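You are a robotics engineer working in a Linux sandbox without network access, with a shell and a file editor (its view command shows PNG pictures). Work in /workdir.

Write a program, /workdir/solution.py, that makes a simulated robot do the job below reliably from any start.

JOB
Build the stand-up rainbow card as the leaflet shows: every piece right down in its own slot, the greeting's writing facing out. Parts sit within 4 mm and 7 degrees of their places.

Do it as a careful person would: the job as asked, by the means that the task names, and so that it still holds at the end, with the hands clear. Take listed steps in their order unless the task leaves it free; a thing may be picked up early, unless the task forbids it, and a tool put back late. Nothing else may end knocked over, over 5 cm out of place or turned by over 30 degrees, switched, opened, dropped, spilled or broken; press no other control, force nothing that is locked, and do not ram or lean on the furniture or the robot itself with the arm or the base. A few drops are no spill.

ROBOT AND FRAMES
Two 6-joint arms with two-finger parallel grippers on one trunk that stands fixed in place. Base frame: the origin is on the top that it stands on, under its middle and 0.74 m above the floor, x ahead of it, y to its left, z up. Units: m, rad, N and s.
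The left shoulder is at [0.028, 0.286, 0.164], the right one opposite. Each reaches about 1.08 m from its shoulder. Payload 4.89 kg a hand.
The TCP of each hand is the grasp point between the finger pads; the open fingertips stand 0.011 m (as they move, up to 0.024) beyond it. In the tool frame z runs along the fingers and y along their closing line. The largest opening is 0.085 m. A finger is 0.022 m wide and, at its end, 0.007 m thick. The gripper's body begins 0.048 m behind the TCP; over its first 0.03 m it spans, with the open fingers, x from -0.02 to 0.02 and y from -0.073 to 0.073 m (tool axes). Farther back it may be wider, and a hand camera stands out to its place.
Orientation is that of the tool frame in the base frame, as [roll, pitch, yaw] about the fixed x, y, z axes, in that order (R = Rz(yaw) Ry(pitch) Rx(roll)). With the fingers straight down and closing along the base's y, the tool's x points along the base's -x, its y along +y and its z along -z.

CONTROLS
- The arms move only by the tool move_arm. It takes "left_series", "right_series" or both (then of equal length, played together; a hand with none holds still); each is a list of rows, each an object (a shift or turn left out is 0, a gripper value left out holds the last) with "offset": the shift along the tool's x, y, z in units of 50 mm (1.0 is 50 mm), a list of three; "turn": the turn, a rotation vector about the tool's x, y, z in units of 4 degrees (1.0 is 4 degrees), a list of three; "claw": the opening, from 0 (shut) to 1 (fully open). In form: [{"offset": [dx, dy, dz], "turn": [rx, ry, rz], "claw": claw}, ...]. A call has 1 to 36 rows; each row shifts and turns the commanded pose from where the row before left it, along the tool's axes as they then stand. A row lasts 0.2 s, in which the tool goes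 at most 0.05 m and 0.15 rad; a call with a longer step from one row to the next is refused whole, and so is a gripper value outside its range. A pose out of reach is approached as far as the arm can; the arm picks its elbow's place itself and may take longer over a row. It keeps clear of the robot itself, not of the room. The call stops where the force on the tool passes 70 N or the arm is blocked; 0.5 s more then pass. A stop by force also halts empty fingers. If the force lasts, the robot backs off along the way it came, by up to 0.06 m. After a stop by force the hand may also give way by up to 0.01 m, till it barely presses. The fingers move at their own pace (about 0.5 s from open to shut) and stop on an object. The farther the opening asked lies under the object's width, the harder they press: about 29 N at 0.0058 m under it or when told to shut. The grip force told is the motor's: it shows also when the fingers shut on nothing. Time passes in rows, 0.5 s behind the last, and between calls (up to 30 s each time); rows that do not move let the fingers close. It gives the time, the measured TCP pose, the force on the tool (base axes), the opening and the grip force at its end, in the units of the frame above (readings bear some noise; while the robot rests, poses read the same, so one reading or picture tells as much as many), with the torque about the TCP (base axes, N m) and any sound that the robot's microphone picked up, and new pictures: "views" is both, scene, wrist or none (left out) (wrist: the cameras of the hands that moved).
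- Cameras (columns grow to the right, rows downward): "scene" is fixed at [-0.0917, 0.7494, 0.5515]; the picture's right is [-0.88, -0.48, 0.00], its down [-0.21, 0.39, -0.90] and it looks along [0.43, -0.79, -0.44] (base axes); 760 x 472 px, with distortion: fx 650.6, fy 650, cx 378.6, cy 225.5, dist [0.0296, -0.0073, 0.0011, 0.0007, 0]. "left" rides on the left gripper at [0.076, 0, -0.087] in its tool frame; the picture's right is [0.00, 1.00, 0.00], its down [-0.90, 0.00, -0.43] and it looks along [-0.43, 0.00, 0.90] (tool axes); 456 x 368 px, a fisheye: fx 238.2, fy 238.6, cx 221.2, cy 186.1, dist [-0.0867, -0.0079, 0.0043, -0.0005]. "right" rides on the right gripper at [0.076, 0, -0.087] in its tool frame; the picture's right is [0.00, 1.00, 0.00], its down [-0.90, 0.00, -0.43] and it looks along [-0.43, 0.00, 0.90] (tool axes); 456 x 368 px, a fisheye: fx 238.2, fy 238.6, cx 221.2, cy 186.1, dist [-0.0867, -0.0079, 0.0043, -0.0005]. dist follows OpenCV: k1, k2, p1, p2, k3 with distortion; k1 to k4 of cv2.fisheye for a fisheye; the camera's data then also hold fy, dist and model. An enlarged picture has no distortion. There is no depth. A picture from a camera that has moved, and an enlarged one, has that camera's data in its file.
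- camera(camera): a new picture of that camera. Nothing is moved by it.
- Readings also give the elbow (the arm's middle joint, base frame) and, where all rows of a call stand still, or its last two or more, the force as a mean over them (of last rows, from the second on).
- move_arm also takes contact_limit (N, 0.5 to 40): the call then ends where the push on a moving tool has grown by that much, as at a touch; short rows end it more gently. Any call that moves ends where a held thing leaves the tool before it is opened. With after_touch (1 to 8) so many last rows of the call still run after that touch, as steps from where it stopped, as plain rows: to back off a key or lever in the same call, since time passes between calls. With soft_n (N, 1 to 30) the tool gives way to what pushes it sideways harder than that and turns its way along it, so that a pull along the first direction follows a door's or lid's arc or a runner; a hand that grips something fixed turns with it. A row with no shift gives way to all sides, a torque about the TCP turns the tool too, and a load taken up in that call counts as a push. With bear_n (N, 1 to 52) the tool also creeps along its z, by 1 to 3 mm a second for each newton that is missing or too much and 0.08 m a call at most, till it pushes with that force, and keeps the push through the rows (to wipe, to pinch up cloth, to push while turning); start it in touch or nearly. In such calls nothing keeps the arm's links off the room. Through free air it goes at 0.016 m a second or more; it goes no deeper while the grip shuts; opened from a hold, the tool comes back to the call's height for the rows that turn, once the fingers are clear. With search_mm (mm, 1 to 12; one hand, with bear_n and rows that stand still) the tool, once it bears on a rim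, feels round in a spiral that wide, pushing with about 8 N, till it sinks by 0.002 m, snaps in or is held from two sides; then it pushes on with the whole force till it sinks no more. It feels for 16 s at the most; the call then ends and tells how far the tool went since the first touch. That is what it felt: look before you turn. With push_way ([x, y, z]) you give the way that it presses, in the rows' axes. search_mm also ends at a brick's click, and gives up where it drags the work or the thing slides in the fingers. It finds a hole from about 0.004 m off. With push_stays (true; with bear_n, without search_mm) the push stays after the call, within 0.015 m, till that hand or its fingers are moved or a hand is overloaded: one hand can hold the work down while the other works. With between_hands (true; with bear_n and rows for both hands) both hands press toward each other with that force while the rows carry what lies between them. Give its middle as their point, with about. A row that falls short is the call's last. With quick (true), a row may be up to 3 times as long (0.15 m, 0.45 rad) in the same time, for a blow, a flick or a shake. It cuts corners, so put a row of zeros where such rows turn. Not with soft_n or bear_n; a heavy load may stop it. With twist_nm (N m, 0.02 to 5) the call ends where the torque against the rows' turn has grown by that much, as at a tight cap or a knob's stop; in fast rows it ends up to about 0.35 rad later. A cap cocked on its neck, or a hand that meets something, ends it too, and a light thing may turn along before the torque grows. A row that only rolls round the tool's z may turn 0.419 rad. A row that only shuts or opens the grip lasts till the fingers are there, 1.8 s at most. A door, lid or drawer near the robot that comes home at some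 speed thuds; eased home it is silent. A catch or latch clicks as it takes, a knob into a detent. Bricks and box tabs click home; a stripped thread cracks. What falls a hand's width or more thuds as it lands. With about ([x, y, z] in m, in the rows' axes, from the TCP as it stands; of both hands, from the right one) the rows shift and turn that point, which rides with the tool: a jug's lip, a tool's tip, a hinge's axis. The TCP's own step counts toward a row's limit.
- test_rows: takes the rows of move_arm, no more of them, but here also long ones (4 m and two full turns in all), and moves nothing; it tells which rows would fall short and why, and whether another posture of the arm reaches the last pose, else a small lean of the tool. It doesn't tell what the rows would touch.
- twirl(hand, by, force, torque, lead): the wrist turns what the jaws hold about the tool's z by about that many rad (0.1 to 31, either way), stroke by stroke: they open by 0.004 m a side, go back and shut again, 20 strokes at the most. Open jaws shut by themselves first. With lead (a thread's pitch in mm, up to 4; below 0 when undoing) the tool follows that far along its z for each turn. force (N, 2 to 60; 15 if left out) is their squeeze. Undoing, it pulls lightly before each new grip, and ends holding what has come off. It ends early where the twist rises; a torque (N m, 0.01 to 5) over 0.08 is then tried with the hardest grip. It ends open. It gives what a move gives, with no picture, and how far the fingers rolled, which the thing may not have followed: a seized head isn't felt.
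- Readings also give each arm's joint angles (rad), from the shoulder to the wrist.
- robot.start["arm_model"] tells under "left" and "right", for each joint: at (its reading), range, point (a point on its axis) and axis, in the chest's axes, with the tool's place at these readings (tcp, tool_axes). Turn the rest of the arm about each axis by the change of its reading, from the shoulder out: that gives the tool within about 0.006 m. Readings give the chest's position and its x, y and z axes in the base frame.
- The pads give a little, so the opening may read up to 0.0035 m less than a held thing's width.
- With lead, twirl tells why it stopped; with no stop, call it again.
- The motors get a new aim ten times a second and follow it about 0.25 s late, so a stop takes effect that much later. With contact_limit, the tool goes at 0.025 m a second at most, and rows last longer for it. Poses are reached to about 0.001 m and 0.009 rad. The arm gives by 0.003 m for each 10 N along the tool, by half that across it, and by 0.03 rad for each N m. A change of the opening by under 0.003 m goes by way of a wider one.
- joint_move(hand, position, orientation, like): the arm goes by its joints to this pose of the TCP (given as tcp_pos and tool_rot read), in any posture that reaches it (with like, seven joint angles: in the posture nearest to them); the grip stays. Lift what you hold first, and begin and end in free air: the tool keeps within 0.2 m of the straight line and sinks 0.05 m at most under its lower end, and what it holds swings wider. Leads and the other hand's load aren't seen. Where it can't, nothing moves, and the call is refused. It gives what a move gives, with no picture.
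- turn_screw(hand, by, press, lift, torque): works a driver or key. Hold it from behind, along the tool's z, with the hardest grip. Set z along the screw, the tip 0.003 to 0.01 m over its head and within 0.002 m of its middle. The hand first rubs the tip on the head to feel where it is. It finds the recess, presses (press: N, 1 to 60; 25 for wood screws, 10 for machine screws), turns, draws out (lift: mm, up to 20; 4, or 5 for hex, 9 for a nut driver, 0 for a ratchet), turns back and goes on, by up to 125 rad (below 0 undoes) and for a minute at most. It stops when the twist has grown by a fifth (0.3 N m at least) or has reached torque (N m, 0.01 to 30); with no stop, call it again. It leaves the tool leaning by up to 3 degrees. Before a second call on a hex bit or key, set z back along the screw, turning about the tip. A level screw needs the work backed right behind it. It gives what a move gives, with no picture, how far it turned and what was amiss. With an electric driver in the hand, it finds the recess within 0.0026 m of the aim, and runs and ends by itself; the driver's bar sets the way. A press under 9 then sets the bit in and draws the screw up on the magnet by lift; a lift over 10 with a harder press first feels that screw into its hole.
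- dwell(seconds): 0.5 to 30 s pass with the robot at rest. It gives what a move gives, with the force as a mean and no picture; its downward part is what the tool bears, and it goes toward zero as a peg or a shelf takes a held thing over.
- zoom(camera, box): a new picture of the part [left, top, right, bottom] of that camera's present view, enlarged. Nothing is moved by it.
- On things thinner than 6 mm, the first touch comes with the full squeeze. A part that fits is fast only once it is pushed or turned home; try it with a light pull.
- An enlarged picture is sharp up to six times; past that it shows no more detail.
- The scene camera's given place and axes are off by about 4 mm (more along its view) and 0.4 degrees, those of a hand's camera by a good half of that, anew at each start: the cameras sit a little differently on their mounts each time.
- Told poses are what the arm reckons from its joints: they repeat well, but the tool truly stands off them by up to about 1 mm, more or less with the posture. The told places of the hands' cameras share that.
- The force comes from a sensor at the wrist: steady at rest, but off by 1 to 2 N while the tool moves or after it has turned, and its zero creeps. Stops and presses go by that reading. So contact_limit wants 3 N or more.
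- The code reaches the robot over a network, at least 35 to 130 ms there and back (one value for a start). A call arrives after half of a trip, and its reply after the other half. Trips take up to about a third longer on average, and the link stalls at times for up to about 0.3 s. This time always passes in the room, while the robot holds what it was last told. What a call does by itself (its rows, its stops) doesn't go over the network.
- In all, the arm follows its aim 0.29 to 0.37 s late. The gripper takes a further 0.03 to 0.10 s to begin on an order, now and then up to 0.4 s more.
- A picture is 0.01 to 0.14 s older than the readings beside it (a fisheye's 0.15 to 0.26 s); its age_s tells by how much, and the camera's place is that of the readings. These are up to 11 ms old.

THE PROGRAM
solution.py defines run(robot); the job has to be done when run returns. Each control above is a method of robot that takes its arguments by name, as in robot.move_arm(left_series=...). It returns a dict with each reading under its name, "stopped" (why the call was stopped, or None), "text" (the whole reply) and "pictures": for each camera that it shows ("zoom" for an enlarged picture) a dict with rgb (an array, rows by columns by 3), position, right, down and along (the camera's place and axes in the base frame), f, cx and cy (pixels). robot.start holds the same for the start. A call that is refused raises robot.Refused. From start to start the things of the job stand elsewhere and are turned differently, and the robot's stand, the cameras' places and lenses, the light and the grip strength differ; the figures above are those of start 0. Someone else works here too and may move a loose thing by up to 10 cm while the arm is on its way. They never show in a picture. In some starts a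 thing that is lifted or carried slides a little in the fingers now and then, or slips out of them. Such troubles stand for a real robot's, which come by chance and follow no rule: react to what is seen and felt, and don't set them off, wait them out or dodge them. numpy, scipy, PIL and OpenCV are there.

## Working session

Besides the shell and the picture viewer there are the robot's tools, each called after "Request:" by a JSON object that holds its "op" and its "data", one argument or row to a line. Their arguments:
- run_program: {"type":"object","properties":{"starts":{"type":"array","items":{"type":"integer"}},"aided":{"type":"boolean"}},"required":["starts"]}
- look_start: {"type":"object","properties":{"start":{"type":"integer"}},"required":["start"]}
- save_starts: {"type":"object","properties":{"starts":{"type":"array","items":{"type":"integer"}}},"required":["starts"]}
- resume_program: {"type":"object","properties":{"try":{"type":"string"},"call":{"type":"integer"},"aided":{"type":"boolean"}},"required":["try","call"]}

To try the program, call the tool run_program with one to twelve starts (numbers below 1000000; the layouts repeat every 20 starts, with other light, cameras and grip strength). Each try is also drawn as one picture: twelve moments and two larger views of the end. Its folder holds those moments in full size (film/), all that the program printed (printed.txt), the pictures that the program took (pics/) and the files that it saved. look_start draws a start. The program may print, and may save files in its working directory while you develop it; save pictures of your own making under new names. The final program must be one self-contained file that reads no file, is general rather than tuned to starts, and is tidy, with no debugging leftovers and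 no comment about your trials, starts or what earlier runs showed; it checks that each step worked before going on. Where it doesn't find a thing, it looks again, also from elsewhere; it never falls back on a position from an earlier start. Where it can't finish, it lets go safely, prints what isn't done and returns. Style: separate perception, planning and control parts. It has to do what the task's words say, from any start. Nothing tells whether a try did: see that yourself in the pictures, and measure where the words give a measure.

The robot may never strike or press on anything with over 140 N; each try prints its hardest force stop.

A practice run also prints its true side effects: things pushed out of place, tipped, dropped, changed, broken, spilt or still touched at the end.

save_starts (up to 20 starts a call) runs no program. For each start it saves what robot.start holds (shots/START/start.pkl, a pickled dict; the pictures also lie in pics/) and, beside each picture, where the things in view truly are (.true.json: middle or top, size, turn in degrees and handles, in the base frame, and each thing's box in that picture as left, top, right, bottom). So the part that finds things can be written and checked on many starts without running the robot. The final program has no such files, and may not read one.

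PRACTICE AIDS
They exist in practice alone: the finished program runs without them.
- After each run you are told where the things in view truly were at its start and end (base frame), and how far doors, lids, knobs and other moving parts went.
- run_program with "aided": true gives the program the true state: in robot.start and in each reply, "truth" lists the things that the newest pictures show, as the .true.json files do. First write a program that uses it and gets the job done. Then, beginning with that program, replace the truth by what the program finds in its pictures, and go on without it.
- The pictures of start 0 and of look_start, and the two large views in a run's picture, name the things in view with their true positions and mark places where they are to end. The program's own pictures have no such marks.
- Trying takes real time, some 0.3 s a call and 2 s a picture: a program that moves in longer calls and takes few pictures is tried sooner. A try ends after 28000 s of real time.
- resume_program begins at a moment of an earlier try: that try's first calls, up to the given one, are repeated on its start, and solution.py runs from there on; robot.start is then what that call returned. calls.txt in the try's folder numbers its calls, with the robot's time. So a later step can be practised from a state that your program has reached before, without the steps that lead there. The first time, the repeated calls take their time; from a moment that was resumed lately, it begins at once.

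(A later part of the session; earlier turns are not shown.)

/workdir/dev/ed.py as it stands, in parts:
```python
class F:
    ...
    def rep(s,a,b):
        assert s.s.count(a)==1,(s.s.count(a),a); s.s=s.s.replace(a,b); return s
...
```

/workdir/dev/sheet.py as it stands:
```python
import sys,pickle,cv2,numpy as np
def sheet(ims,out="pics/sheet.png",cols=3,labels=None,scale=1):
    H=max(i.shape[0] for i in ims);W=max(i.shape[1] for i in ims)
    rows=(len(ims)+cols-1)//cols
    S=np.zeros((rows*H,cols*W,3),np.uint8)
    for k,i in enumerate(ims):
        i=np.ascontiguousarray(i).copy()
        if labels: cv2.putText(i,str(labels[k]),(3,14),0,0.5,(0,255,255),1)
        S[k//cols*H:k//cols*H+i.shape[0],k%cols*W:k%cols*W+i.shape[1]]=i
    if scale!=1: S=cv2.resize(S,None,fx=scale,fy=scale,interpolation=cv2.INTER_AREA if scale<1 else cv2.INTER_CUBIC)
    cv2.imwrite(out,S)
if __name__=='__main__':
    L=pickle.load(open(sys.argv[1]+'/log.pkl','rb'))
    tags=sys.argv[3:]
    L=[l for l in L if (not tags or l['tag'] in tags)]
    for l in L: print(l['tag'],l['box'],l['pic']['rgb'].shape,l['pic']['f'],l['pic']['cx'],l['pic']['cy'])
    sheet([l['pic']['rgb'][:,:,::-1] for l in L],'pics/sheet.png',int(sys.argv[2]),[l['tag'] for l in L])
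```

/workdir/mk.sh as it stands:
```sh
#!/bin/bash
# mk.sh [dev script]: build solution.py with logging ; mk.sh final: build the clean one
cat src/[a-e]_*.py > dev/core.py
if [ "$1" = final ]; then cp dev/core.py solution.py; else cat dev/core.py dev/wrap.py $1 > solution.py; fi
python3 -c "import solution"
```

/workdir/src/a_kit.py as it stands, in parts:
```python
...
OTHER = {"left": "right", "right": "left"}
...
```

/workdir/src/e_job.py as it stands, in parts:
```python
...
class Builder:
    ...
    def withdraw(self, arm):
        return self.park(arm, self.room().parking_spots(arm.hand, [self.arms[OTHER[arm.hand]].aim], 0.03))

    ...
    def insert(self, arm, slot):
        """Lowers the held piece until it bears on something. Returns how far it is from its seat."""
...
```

```bash
cd /workdir; cat src/d_control.py; sed -n 1,250p src/e_job.py
```

```text
# ======================================================================================
# Control
# ======================================================================================

FULL_GAP = 85 * MM
MAX_ROWS = 36
PLAY = np.repeat((1.2 * MM, 0.007), 3)


def rows_along(start, path):
    rows = []
    for before, after in zip([start] + path, path):
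        change = twist(inv(before) @ after)
        rows.append({"offset": (change[:3] / (50 * MM)).tolist(), "turn": (change[3:] / (4 * DEG)).tolist()})
    return rows


class Arm:
    """One hand with its camera.

    `aim` follows the pose that the robot was last told and `tool` is the measured one.
    `piece` is what the fingers hold and `hold` its pose in the tool's frame.
    """

    def __init__(self, robot, hand):
        self.robot, self.hand = robot, hand
        self.mount, self.white = NOMINAL_MOUNT, np.ones(3)
        self.lens = robot.start["pictures"][hand]
        self.piece, self.hold = None, None
        self._read(robot.start)
        self.aim = self.tool

    @property
    def load(self):
        return self.piece and (self.piece, self.hold)

    def _call(self, control, **arguments):
        try:
            return getattr(self.robot, control)(**arguments)
        except self.robot.Refused as refusal:
            raise Trouble(f"the robot refused {control}: {refusal}") from refusal

    def _read(self, reply):
        turn = Rotation.from_euler("xyz", reply[f"{self.hand}_tool_rot"]).as_rotvec()
        self.tool = pose(reply[f"{self.hand}_tcp_pos"], turn)
        self.force = np.array(reply.get(f"{self.hand}_mean force", reply[f"{self.hand}_force"]))
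        self.gap = reply[f"{self.hand}_finger_gap"]
        self.stopped = reply["stopped"]

    def _play(self, rows, **options):
        self._read(self._call("move_arm", **{f"{self.hand}_series": rows}, **options))

    def follow(self, path, gap=None, limit=None, rest=2):
        """Moves through these poses, one a row. False if the robot stopped or fell short."""
        path = list(path) + [path[-1]] * rest
        options = {"contact_limit": limit} if limit else {}
        for first in range(0, len(path), MAX_ROWS):
            part = path[first:first + MAX_ROWS]
            rows = rows_along(self.aim, part)
            if gap is not None and first == 0:
                rows[0]["claw"] = gap / FULL_GAP
            self._play(rows, **options)
            misses = [twist(inv(tool) @ self.tool) for tool in [self.aim] + part]
            arrived = not self.stopped and np.all(np.abs(misses[-1]) < 6 * PLAY)
            row = len(part) if arrived else np.argmin(np.linalg.norm(misses / PLAY, axis=1))
            excess = misses[row] - np.clip(misses[row], -PLAY, PLAY)
            self.aim = ([self.aim] + part)[row] @ pose(excess[:3], excess[3:])
            if self.piece and self.gap < THICKNESS / 2:
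                self.piece.lose(self.tool @ self.hold)
                self.piece = None
                raise Trouble("it slipped out of the fingers")
            if not arrived:
                return False
        return True

    def glide(self, goal, step=45 * MM, **options):
        return self.follow(line(self.aim, goal, step), **options)

    def aim_for(self, goal):
        """The aim that takes the measured pose to this goal."""
        return goal @ inv(self.tool) @ self.aim

    def set_gap(self, gap):
        self._play([{"claw": gap / FULL_GAP}, {}, {}])

    def grasp(self, width, bearing=None):
        """Shuts the fingers on something of this width, bearing with that force on what is under them."""
        opening = self.gap
        if bearing:
            self._play([{}] * 5 + [{"claw": 0}, {}, {}], bear_n=bearing)
            self.aim = self.tool
        else:
            self.set_gap(0)
        if not 0.8 * width - MM < self.gap < 1.2 * width + 3 * MM:
            self.set_gap(opening)
            raise Trouble("the fingers did not close on it")

    def release(self, gap=RELEASE_GAP):
        self.piece = None
        self.set_gap(gap)

    def objection(self, path):
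        """Why the robot can't follow this path; empty if it can. Its end is tested most closely."""
        head, tail = path[:-MAX_ROWS // 3], path[-MAX_ROWS // 3:]
        stride = len(head) // (MAX_ROWS - len(tail)) + 1
        rows = rows_along(self.aim, head[::-stride][::-1] + tail)
        text = self._call("test_rows", **{f"{self.hand}_series": rows})["text"]
        return text if "fall short" in text else ""

    def _view(self, picture):
        return View(picture, self.tool @ self.mount, self.white, self.tool, self.gap, self.load)

    def look_wide(self):
        return self._view(self._call("camera", camera=self.hand)["pictures"][self.hand])

    def look_at(self, points, margin=0.06):
        """An enlarged, undistorted picture of these points and that angle around them."""
        lens = self._view(self.lens)
        pixels = lens.project(np.reshape(points, (-1, 3)))
        reach = np.array([0.75, 0.68]) * lens.focal
        low = np.clip(pixels.min(axis=0) - margin * lens.focal, lens.centre - reach, lens.centre + reach - 80)
        high = np.clip(pixels.max(axis=0) + margin * lens.focal, low + 80, lens.centre + reach)
        box = [int(round(value)) for value in (*low, *high)]
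        return self._view(self._call("zoom", camera=self.hand, box=box)["pictures"]["zoom"])


# ======================================================================================
# The job
# ======================================================================================

ATTEMPTS = 7
OVERVIEWS = ((0.40, 0.22), (0.48, 0.15), (0.42, 0.40))
CALIBRATION_VIEWS = ((0, 50, 220, -120), (50, -20, 110, -120), (0, 30, 110, 0),
                     (60, 0, 220, 0), (-20, -50, 220, 120), (40, 20, 110, 120))


class Builder:
    def __init__(self, robot):
        chest = np.array(robot.start["chest position"])
        self.robot = robot
        self.kit = Kit()
        self.arms = {hand: Arm(robot, hand) for hand in HANDS}
        self.models = {hand: Kinematics(robot.start["arm_model"][hand], chest) for hand in HANDS}
        self.last_hand = "right"

    def room(self, ignored=None):
        return Surroundings(self.kit, self.models, ignored)

    # ---- moving about

    def park(self, arm, spots):
        """Takes the arm to the first of these poses that it can get to. False if there is none."""
        room = self.room()
        for spot in spots:
            path = room.route(arm.hand, arm.aim, spot, arm.gap, arm.load)
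            if path and not arm.objection(path):
                return arm.follow(path, rest=0)
        return False

    def withdraw(self, arm):
        return self.park(arm, self.room().parking_spots(arm.hand, [self.arms[OTHER[arm.hand]].aim], 0.03))

    def clear_way(self, arm, goal, gap, ignored=None, onward=()):
        """A route to above the goal from which the arm can go down and onward; None if there is none.

        The other arm is parked if it is in the way.
        """
        other, room = self.arms[OTHER[arm.hand]], self.room(ignored)
        choice, spares = 0, [0.03, 0.06, 0.10]
        for _ in range(6):
            path = room.route(arm.hand, arm.aim, goal, gap, arm.load, choice=choice)
            if path is None:
                break
            whole = [*ending_at(path, goal), *onward]
            if room.arm_clearance(arm.hand, whole, [other.aim]) < spares[0]:
                spots = room.parking_spots(other.hand, whole, spares[0])
                if spots and not self.park(other, spots) and self.withdraw(arm):
                    self.park(other, spots)
                    continue
            objection = arm.objection(whole)
            if not objection:
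                return path
            if "other arm" in objection and len(spares) > 1:
                del spares[0]
            else:
                choice += 1
        return None

    def travel(self, arm, goal, gap=None, ignored=None):
        """Goes to above the goal."""
        path = self.clear_way(arm, goal, gap or arm.gap, ignored)
        if path is None:
            raise Trouble("there is no free way")
        if not arm.follow(path, gap=gap, rest=3):
            raise Trouble(f"the arm did not arrive ({arm.stopped})")

    def go_to(self, arm, goal, gap=None):
        """Goes right to the goal. False if there is none, or no way to it."""
        path = goal is not None and self.clear_way(arm, goal, gap or arm.gap)
        return bool(path) and arm.follow(ending_at(path, goal), gap=gap, rest=3)

    # ---- finding things

    def find(self, arm, wide_view, board, centre, reach, slack=1.0):
        """Searches for a board and checks each likely place in an enlarged picture."""
        known = [other for other in self.kit.boards if other is not board and other.pose is not None]
        for guesses in search_board(wide_view, board, centre, reach, known):
            view = arm.look_at([board.faces(guess) for guess in guesses], margin=0.12)
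            closer = next(search_board(view, board, guesses[0][:2, 3], 0.05, known), [])
            frame = locate_board(view, board, self.kit.pieces, closer or guesses, slack)
            if frame is not None:
                board.pose = frame
                return True
        return False

    def overview(self, x, y):
        """Takes both hands high over the table, y to each side, and yields each arm with its view."""
        for arm in sorted(self.arms.values(), key=lambda arm: self.models[arm.hand].side * arm.aim[1, 3]):
            model = self.models[arm.hand]
            up, spot = raised(arm.aim, 0.42 - arm.aim[2, 3]), looking_down((x, model.side * y, 0.42))
            if all(board.pose is not None for board in self.kit.boards):
                self.go_to(arm, spot, PICK_GAP)
            else:
                arm.follow(line(arm.aim, up) + (model.sweep(up, spot) or line(up, spot)), gap=PICK_GAP, rest=3)
        for arm in self.arms.values():
            yield arm, arm.look_wide()

    def survey(self):
        """Finds the three boards from high up, looking again from other places if need be."""
        for place in OVERVIEWS:
            for arm, view in self.overview(*place):
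                cast = table_white(view)
                arm.white, view.rgb = arm.white * cast, view.rgb / np.float32(cast)
                for board in self.kit.boards:
                    if board.pose is None:
                        self.find(arm, view, board, (0.3, view.eye[1]), 0.3, slack=6)
            if all(board.pose is not None for board in self.kit.boards):
                return
        raise Trouble("not found: " + ", ".join(board.name for board in self.kit.boards if board.pose is None))

    def sight(self, arm, board, slack=1.0):
        """Looks at a board where it was. Returns the view, or None if the board doesn't show there."""
        view = arm.look_at(board.faces(board.pose))
        for _ in range(2):
            frame, support = fit_board(view, board, board.pose, self.kit.pieces, slack)
        if support < 0.6:
            return None
        board.pose = frame
        return view

    def find_again(self, arm, board, slack=1.0):
        """Searches for a board that has been moved, from ever higher up."""
        for height in (0.0, 0.30, 0.45):
            if height > arm.aim[2, 3]:
                arm.glide(raised(arm.aim, height - arm.aim[2, 3]), rest=3)
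            if self.find(arm, arm.look_wide(), board, board.pose[:2, 3], 0.15, slack):
                return
        raise Trouble(f"the {board.name} is not seen")

    def come_to(self, arm, board, goal, slack=1.0, **options):
        """Travels to goal(), a pose over the board, anew if the board turns out to have moved.

        Returns the last view of the board.
        """
        for attempt in range(5):
            expected = goal()
            self.travel(arm, expected, **options)
            view = self.sight(arm, board, slack)
            if view is None:
                self.find_again(arm, board, slack)
                continue
            if arm.piece:
                arm.hold = inv(arm.tool) @ fit_edge_on(view, arm.piece, arm.tool @ arm.hold)
            if np.linalg.norm(goal()[:3, 3] - arm.aim[:3, 3]) < 5 * MM:
                return view
            above = raised(goal(), max(arm.aim[2, 3] - goal()[2, 3], 0))
            if not arm.follow(line(arm.aim, above) + line(above, goal(), 25 * MM), rest=3):
                raise Trouble(f"the arm did not get down ({arm.stopped})")
            close_view = self.sight(arm, board, slack)
            if close_view or attempt >= 2:
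                return close_view or view
        raise Trouble(f"the {board.name} keeps moving")

    def calibrate(self, arm):
        """Finds how the camera sits on the hand, by looking at the base with the wrist turned."""
        base = self.kit.base
        for _ in range(3):
            tools, sightings = [], []
            for *offset, roll in CALIBRATION_VIEWS:
                spot = self.room().viewpoint(arm.hand, base.pose[:3, 3], np.array(offset) * MM, roll * DEG)
                if spot is None:
                    continue
                direct = self.models[arm.hand].sweep(arm.aim, spot)
                if not (tools and direct and self.room().is_free(arm.hand, direct, arm.gap, margin=10 * MM)):
                    direct = ending_at(self.clear_way(arm, spot, arm.gap), spot)
                if not (direct and arm.follow(direct, rest=3)):
                    continue
                view = self.sight(arm, base, slack=20)
                if view is None:
                    self.find_again(arm, base, slack=20)
                    break
                tools.append(view.tool)
                sightings.append(inv(view.pose) @ base.pose)
            if len(tools) >= 4:
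                mount, misfit = solve_mount(tools, sightings)
                if misfit < 6:
                    arm.mount, base.pose = mount, tools[-1] @ mount @ sightings[-1] if view else base.pose
                    return
        raise Trouble(f"the {arm.hand} camera's place could not be measured")

    def measure_hold(self, arm):
        """Shows the held piece's face to the other hand's camera, to learn how it sits in the fingers."""
        watcher, side = self.arms[OTHER[arm.hand]], self.models[arm.hand].side
        for yaw in sorted((0, np.pi), key=lambda yaw: -np.cos(yaw) * arm.aim[0, 0]):
            self.travel(arm, looking_down((0.36, side * 0.08, 0.42), yaw))
            self.travel(watcher, pose((0.36, -side * 0.08, 0.44), (side * 64 * DEG, 0, 0))
                        @ looking_down((0, 0, 0), -side * np.pi / 2))
            fingers = apply(arm.tool, [(0, 0, -15 * MM)])
            view = watcher.look_at(np.vstack([*arm.piece.faces(arm.tool @ arm.hold), fingers]), margin=0.1)
            hold, support = fit_face_on(view, arm.piece, arm.tool, arm.hold)
            if support > 0.5:
                arm.hold = hold
                return
        raise Trouble("its place in the fingers could not be measured")

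    def views_around(self, point):
        """Enlarged pictures of a place from three sides."""
        views = []
        for hand in sorted(HANDS, key=lambda hand: abs(np.linalg.norm(point - self.models[hand].origin) - 0.45)):
            for roll in (-120, 0, 120):
                spot = self.room().viewpoint(hand, point, (0.03, 0.11, 0.23), roll * DEG)
                if len(views) < 3 and self.go_to(self.arms[hand], spot):
                    views.append(self.arms[hand].look_at(ground_grid(point, 0.12, 0.12, point[2])))
        return views

    def find_fallen(self, piece):
        """Searches for a lost piece, from several places if need be, and notes where it is."""
        def promise(patch):
            return min(patch[1], 1e-3) / (0.1 + np.linalg.norm(patch[0][:2] - piece.last_known[:2, 3]))

        for place in OVERVIEWS:
            patches = [patch for _, view in self.overview(*place)
                       for patch in colour_patches(view, piece, self.kit, self.room().leaflet_foot)]
            for _ in range(2):
                if not patches:
                    break
                point = max(patches, key=promise)[0]
                patches = [patch for patch in patches if np.linalg.norm(patch[0] - point) > 0.08]
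                views = self.views_around(point)
                frame, score = fit_loose(views, piece, self.kit, point) if len(views) > 1 else (None, 0)
                if score > 0.4:
                    return piece.found(frame)
        raise Trouble("it has fallen and is not seen")

    # ---- taking a piece

    def choose_grip(self, piece, tried):
        """The best grip not yet tried, and whether it can put the piece in without the other hand."""
        room = self.room(ignored=piece)

        def untried_first(grips):
            return sorted(grips, key=lambda grip: sum(
                grip.hand == old.hand and np.allclose(grip.on_piece, old.on_piece) for old in tried))

        for grip in untried_first(direct_grips(piece, room, self.last_hand)):
            taken, placed = piece.pose @ grip.on_piece, piece.goal.seat() @ grip.on_piece
            carry = ending_at(room.route(grip.hand, taken, placed, THICKNESS, (piece, inv(grip.on_piece))), placed)
            if carry and self.clear_way(self.arms[grip.hand], taken, PICK_GAP, piece, [taken] * 2 + carry):
                return grip, True
        for grip in untried_first(itertools.islice(relay_grips(piece, room), 8)):
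            if self.clear_way(self.arms[grip.hand], piece.pose @ grip.on_piece, grip.width + LOOSE_PLAY, piece):
                return grip, False
        raise Trouble("no hand can take it there")

    def grasp_standing(self, arm, piece, grip):
        """Pinches a piece that stands in a slot. Returns the tool's pose at which it did."""
```

```bash
cd /workdir; sed -n 251,491p src/e_job.py
```

```text
        def pinch():
            return piece.pose @ grip.on_piece

        clear = piece.height + FINGERTIP + 12 * MM - grip.on_piece[2, 3]
        self.come_to(arm, piece.slot.board, lambda: raised(pinch(), clear), gap=PICK_GAP, ignored=piece)
        above = raised(pinch(), clear - 5 * MM)
        if not arm.follow([arm.aim_for(tool) for tool in [above] + line(above, pinch(), 5 * MM)], limit=4):
            raise Trouble("the fingers met something")
        tool = arm.tool
        arm.grasp(THICKNESS)
        return tool

    def grasp_fallen(self, arm, piece, grip):
        """Pinches a loose piece; by its edges, with the fingertips on what it lies on."""
        by_edges = grip.width > THICKNESS
        pinch = piece.pose @ grip.on_piece
        if not self.go_to(arm, backed_off(pinch, LOOSE_APPROACH), grip.width + LOOSE_PLAY):
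            raise Trouble("there is no free way")
        arrived = (arm.glide(backed_off(pinch, 6 * MM), step=4 * MM, limit=4, rest=0)
                   and arm.glide(backed_off(pinch, -8 * MM * by_edges), step=1.5 * MM, limit=4))
        if (inv(pinch) @ arm.tool)[2, 3] < -6 * MM:
            raise Trouble("the fingers met something")
        arm.grasp(grip.width, bearing=3 if by_edges and not arrived else None)
        return arm.tool

    def pick(self, piece, grip):
        """Takes a piece and lifts it clear. Returns the arm that holds it."""
        arm, slot, rest = self.arms[grip.hand], piece.slot, piece.pose
        self.last_hand = grip.hand
        tool = (self.grasp_standing if slot else self.grasp_fallen)(arm, piece, grip)
        error = twist(inv(piece.pose @ grip.on_piece) @ tool)
        arm.piece, arm.hold = piece, inv(grip.on_piece @ pose(error[:3] * (1, 0, 1), error[3:] * (0, 1, 0)))
        piece.lose(rest)
        if not arm.glide(raised(arm.aim, LIFT_OUT), step=4 * MM, limit=8, rest=0):
            arm.glide(tool, step=2 * MM, limit=12)
            arm.release(grip.width + 6 * MM)
            piece.slot = slot
            raise Trouble("it does not come free")
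        return arm

    def hand_over(self, giver):
        """Passes the held piece to the other hand, in a grip that can put it in. Returns that arm."""
        piece, taker, room = giver.piece, self.arms[OTHER[giver.hand]], self.room()
        giving, gap = Grip(giver.hand, inv(giver.hold), giver.gap), THICKNESS + 2 * LOOSE_PLAY
        for grip in receiving_grips(giving, placing_grips(piece, room), room):
            meeting, load = meeting_pose(giving, grip), (piece, inv(grip.on_piece))
            pinch = meeting @ grip.on_piece
            waiting = backed_off(pinch, 0.14)
            if not (room.route(taker.hand, pinch, piece.goal.seat() @ grip.on_piece, THICKNESS, load)
                    and self.go_to(taker, waiting, gap) and self.go_to(giver, meeting @ giving.on_piece)
                    and np.allclose(taker.aim, waiting, atol=0.02) and not taker.objection(line(waiting, pinch))):
                continue
            if taker.glide(backed_off(pinch, LOOSE_APPROACH)) and taker.glide(pinch, step=4 * MM, limit=4):
                with contextlib.suppress(Trouble):
                    taker.grasp(THICKNESS)
                    giver.release(giver.gap + LOOSE_PLAY)
                    taker.piece, taker.hold = load
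            empty = giver if taker.piece else taker
            empty.glide(backed_off(empty.aim, 0.14))
            if taker.piece:
                self.measure_hold(taker)
                return taker
        raise Trouble("it could not be passed to the other hand")

    # ---- putting a piece in

    def align(self, arm, target):
        """Brings the held piece's foot to the target; the arm takes small steps only from afar."""
        for attempt in range(6):
            error = twist(inv(target) @ arm.tool @ arm.hold)
            sideways = abs(error[1]) + arm.piece.half_foot * abs(error[5])
            if max(sideways / 0.3, abs(error[0]) / 0.4, abs(error[2]) / 1.0) < MM * (1 + 0.2 * attempt):
                break
            tilt = error[3:5] * (np.abs(error[3:5]) > 0.008)
            gain = 1.0 if attempt == 0 else 0.6
            goal = target @ pose(-gain * error[:3], -gain * np.r_[tilt, error[5]]) @ inv(target) @ arm.aim
            aside = target @ pose((2 * MM, 2 * MM, 4 * MM), (0, 0, 0.02)) @ inv(target) @ goal
            if not arm.follow(line(arm.aim, aside, 5 * MM) + [aside] + line(aside, goal, 3 * MM), limit=3.5):
                return False
        return True

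    def insert(self, arm, slot):
        """Lowers the held piece until it bears on something. Returns how far it is from its seat."""
        def remaining():
            return (inv(slot.seat()) @ arm.tool @ arm.hold)[2, 3]

        free = arm.force[2]
        for height, step, limit, bearing in ((13.5, 1.5, 4, 1.8), (10, 1, 8, 2.5), (2, 2.5, 6, 2.5),
                                             (-1.5, 1, 10, 1.0), (-3, 1, 10, 1.0)):
            arrived = arm.glide(raised(arm.aim, height * MM - remaining()), step=step * MM, limit=limit)
            if not arrived or arm.force[2] - free > bearing:
                break
        return remaining()

    def press_down(self, arm, piece):
        """Presses on a standing piece's top with the shut fingertips, and feels that it is right down."""
        top = apply(piece.pose, (0, 0, piece.height))
        corner = np.array([-11 * MM * np.clip(10 * arm.aim[2, 0], -1, 1), 0, FINGERTIP])

        def aim_at(height):
            return pose(top + (0, 0, height) - apply(arm.tool, corner)) @ arm.aim

        if not arm.glide(aim_at(SLOT_DEPTH + 3 * MM), gap=0.0, step=20 * MM, rest=3):
            raise Trouble("the hand does not get over it")
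        for force in (6, 14):
            touched = not (arm.glide(aim_at(2 * MM), step=2 * MM, limit=force)
                           and arm.glide(aim_at(-6 * MM), step=MM, limit=force))
            down = touched and abs(apply(arm.tool, corner)[2] - top[2]) < 2 * MM
            arm.glide(aim_at(SLOT_DEPTH + 3 * MM), step=10 * MM)
            if down:
                return
        raise Trouble("it is not right down")

    def press_again(self, piece):
        """Presses a piece that is in its slot down from straight above."""
        for grip in placing_grips(piece, self.room(ignored=piece)):
            def above():
                return raised(piece.pose @ grip.on_piece, piece.height + 0.045 - grip.on_piece[2, 3])

            arm = self.arms[grip.hand]
            if self.clear_way(arm, above(), RELEASE_GAP):
                self.come_to(arm, piece.slot.board, above, gap=RELEASE_GAP)
                return self.press_down(arm, piece)
        raise Trouble("no hand can press it down")

    def place(self, arm, slot):
        """Puts the held piece right down into the slot and lets go of it."""
        piece = arm.piece

        def hover():
            return raised(slot.seat(), LIFT_OUT + 12 * MM) @ inv(arm.hold)

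        shifts = [(0, 0), (0, 0), (1, 0), (-1, 0), (0, 0.8), (0, -0.8), (2, 0), (-2, 0)]
        for tries in (2, 2, 6, 8, 8):
            self.come_to(arm, slot.board, hover)
            for x, y in shifts[:tries]:
                aligned = self.align(arm, slot.seat() @ pose((x * MM, y * MM, SLOT_DEPTH + 2.5 * MM)))
                remaining = self.insert(arm, slot) if aligned else np.inf
                if remaining < 7 * MM:
                    return self.let_go(arm, slot, remaining)
                arm.glide(raised(arm.aim, hover()[2, 3] - arm.aim[2, 3]), step=4 * MM, rest=3)
                if remaining > SLOT_DEPTH + 1.5 * MM or self.sight(arm, slot.board) is None:
                    break
            self.measure_hold(arm)
        raise Trouble("it does not go into its slot")

    def let_go(self, arm, slot, remaining):
        """Leaves the piece in the slot. Unless it was felt and is seen right down, it is pressed down."""
        piece, pinch = arm.piece, apply(inv(arm.hold), (0, 0, FINGERTIP))
        clear = piece.height + FINGERTIP + 18 * MM - inv(arm.hold)[2, 3]
        arm.release()
        piece.slot = slot
        arm.glide(raised(arm.aim, clear), step=10 * MM)
        if slot is piece.goal:
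            view = self.sight(arm, slot.board)
            felt = abs(remaining) < 1.2 * MM and abs(pinch[0]) < 40 * MM
            if not (felt and view and piece_support(view, piece, piece.pose) > 0.6):
                self.press_down(arm, piece)

    def check_writing(self):
        """Looks at the banner's faces. If the writing shows at the back, the banner has to come out."""
        banner = self.kit.banner
        for side, hand, yaw in itertools.product((-1, 1), (self.last_hand, OTHER[self.last_hand]), (0, np.pi)):
            arm = self.arms[hand]
            heading = np.arctan2(arm.aim[1, 0], arm.aim[0, 0]) + yaw
            if not self.go_to(arm, looking_down(apply(banner.pose, (0, side * 0.1, 0.13)), heading)):
                continue
            view = self.sight(arm, self.kit.base)
            if view and ink_share(arm.look_at(banner.faces(banner.pose)), banner.pose) > 0.05:
                if side > 0:
                    banner.slot, banner.loose = None, banner.pose @ HALF_TURN
                return
        print("The banner's writing could not be made out.")

    def lay_down(self, arm):
        """Lowers the held piece onto a free part of the table and lets go of it."""
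        spots = self.room().table_spots(arm.hand, arm.aim, arm.gap, arm.load)
        any(self.go_to(arm, spot) for spot in itertools.islice(spots, 5))
        lowest = apply(arm.tool @ arm.hold, arm.piece.points)[:, 2].min()
        arm.glide(raised(arm.aim, -lowest), step=3 * MM, limit=4)
        arm.piece.lose(arm.tool @ arm.hold)
        arm.release(arm.gap + LOOSE_PLAY)
        arm.glide(raised(arm.aim, 0.06), step=10 * MM)

    # ---- the whole card

    def empty_hands(self):
        """Puts what a hand still holds back into its rack, or else on the table."""
        for arm in self.arms.values():
            with contextlib.suppress(Trouble):
                if arm.piece:
                    self.place(arm, arm.piece.home)
            with contextlib.suppress(Trouble):
                if arm.piece:
                    self.lay_down(arm)

    def install(self, piece):
        """Gets one piece into its slot, beginning again from where it is when a step goes wrong."""
        tried = []
        for attempt in range(ATTEMPTS):
            try:
                if piece.pose is None:
                    self.find_fallen(piece)
                if piece.slot is piece.goal:
                    self.press_again(piece)
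                else:
                    grip, direct = self.choose_grip(piece, tried)
                    tried.append(grip)
                    arm = self.pick(piece, grip)
                    self.place(arm if direct else self.hand_over(arm), piece.goal)
                if piece is self.kit.banner:
                    self.check_writing()
                if piece.slot is piece.goal:
                    return
            except Trouble as trouble:
                print(f"The {piece.name}: {trouble}.")
                self.empty_hands()
                if piece.pose is not None and (attempt % 2 or not piece.slot):
                    piece.lose(piece.pose)
        raise Trouble(f"the {piece.name} could not be put in")

    def build(self):
        to_do = list(self.kit.pieces)
        try:
            self.survey()
            for arm in self.arms.values():
                self.calibrate(arm)
            while to_do:
                self.install(to_do[0])
                del to_do[0]
        except Trouble as trouble:
            print(f"Stopped: {trouble}. Not done: {', '.join(piece.name for piece in to_do)}.")
        else:
            print("The card is built.")
        if all(board.pose is not None for board in self.kit.boards):
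            for hand in (self.last_hand, OTHER[self.last_hand]):
                self.withdraw(self.arms[hand])


def run(robot):
    Builder(robot).build()
```

```bash
cd /workdir; cat dev/ed.py; cat dev/lg.py; python3 - <<'E'
import sys; sys.path.insert(0,'dev')
from ed import F
with F('e') as f:
    f.rep("""            for hand in (self.last_hand, OTHER[self.last_hand]):
                self.withdraw(self.arms[hand])
""","""            for hand in (self.last_hand, OTHER[self.last_hand]):
                with contextlib.suppress(Trouble):
                    self.withdraw(self.arms[hand])
""")
E
./mk.sh
```

```text
class F:
    def __init__(s,n):
        import glob; s.p=(glob.glob(f'/workdir/src/{n}_*.py') or [n])[0]; s.s=open(s.p).read()
    def rep(s,a,b):
        assert s.s.count(a)==1,(s.s.count(a),a); s.s=s.s.replace(a,b); return s
    def between(s,a,b,new):
        i=s.s.index(a); j=s.s.index(b,i) if b else len(s.s); s.s=s.s[:i]+new+s.s[j:]; return s
    def __enter__(s): return s
    def __exit__(s,t,*a):
        if t is None: open(s.p,'w').write(s.s)
import glob,json,pickle,sys,os
from core import *
import core
from sheet import sheet
np.set_printoptions(suppress=True,linewidth=220,precision=2)
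class Run:
    def __init__(s,name):
        a,_,b=str(name).partition(":");s.dir=glob.glob(f"runs/{int(a):03d}_start{b or chr(42)}")[0]
        s.log=pickle.load(open(s.dir+'/log.pkl','rb'))
        s.calls={l[1]:l for l in s.log if l[0]=='call'}
        files=sorted((f for f in glob.glob(s.dir+'/pics/*.png') if not os.path.basename(f).startswith('000')),key=lambda f:int(os.path.basename(f).split('_')[0]))
        ns=[n for n,l in s.calls.items() if l[2] in('zoom','camera')]
        s.files=dict(zip(ns[::-1],files[::-1]))
    def pic(s,n):
        p=json.load(open(s.files[n][:-4]+'.json'));p['rgb']=cv2.imread(s.files[n])[:,:,::-1];return p
    def view(s,rec):
        v=View(s.pic(rec[1]),rec[2],rec[3],rec[4],rec[5]);v.call=rec[1];v.held=rec[6] if len(rec)>6 else [];return v
    def fn(s,name): return [l for l in s.log if l[0]=='fn' and l[2]==name]
    def kit(s,rec):
        k=Kit()
        for p,w in zip(k.pieces,rec[1]): p.slot=w and getattr(p,w)
        for b,f in zip(k.boards,rec[2]): b.pose=f
        return k
def bgr(view,scale=1,gamma=1):
    im=(255*(np.clip(view.rgb[:,:,::-1],0,255)/255)**(1/gamma)).astype(np.uint8)
    return np.ascontiguousarray(cv2.resize(im,None,fx=scale,fy=scale,interpolation=cv2.INTER_CUBIC))
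def dots(im,view,pts,col=(255,0,255),scale=1):
    for u,v in (view.project(pts)+.5)*scale-.5:
        if 0<=u<im.shape[1]-1 and 0<=v<im.shape[0]-1: im[int(round(v)),int(round(u))]=col
def draw_board(im,view,board,frame,pieces=(),scale=1):
    dots(im,view,apply(frame,board_edges(board,apply(inv(frame),view.eye))[0]),(255,0,255),scale)
    for p in pieces:
        if p.slot and p.slot.board is board:
            for y in (-1.5e-3,1.5e-3): dots(im,view,apply(frame@pose((p.slot.x,p.slot.y+y,-SLOT_DEPTH)),p.rim(2e-3)[0]),(255,255,0),scale)
def topview(view,frame,half=(.125,.135),res=.0005,step=10,z=0):
    xs=np.arange(-half[0],half[0],res);ys=np.arange(half[1],-half[1],-res)
    X,Y=np.meshgrid(xs,ys);im=np.nan_to_num(sample(view.rgb,view.project(apply(frame,np.dstack([X,Y,0*X+z])))))
    im=np.ascontiguousarray(np.clip(im,0,255).astype(np.uint8)[:,:,::-1]);ov=im.copy()
    if step:
        for v in np.arange(-300,300,step):
            i=int(round((v/1e3-xs[0])/res));j=int(round((ys[0]-v/1e3)/res))
            cv2.line(ov,(i,0),(i,2000),(255,255,0),1);cv2.line(ov,(0,j),(2000,j),(255,255,0),1)
        im=cv2.addWeighted(im,.85,ov,.15,0)
        for v in np.arange(-300,300,step*2):
            i=int(round((v/1e3-xs[0])/res));j=int(round((ys[0]-v/1e3)/res))
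            cv2.putText(im,str(v),(i,10),0,.35,(0,255,255));cv2.putText(im,str(v),(0,j),0,.35,(0,255,255))
    return im
```

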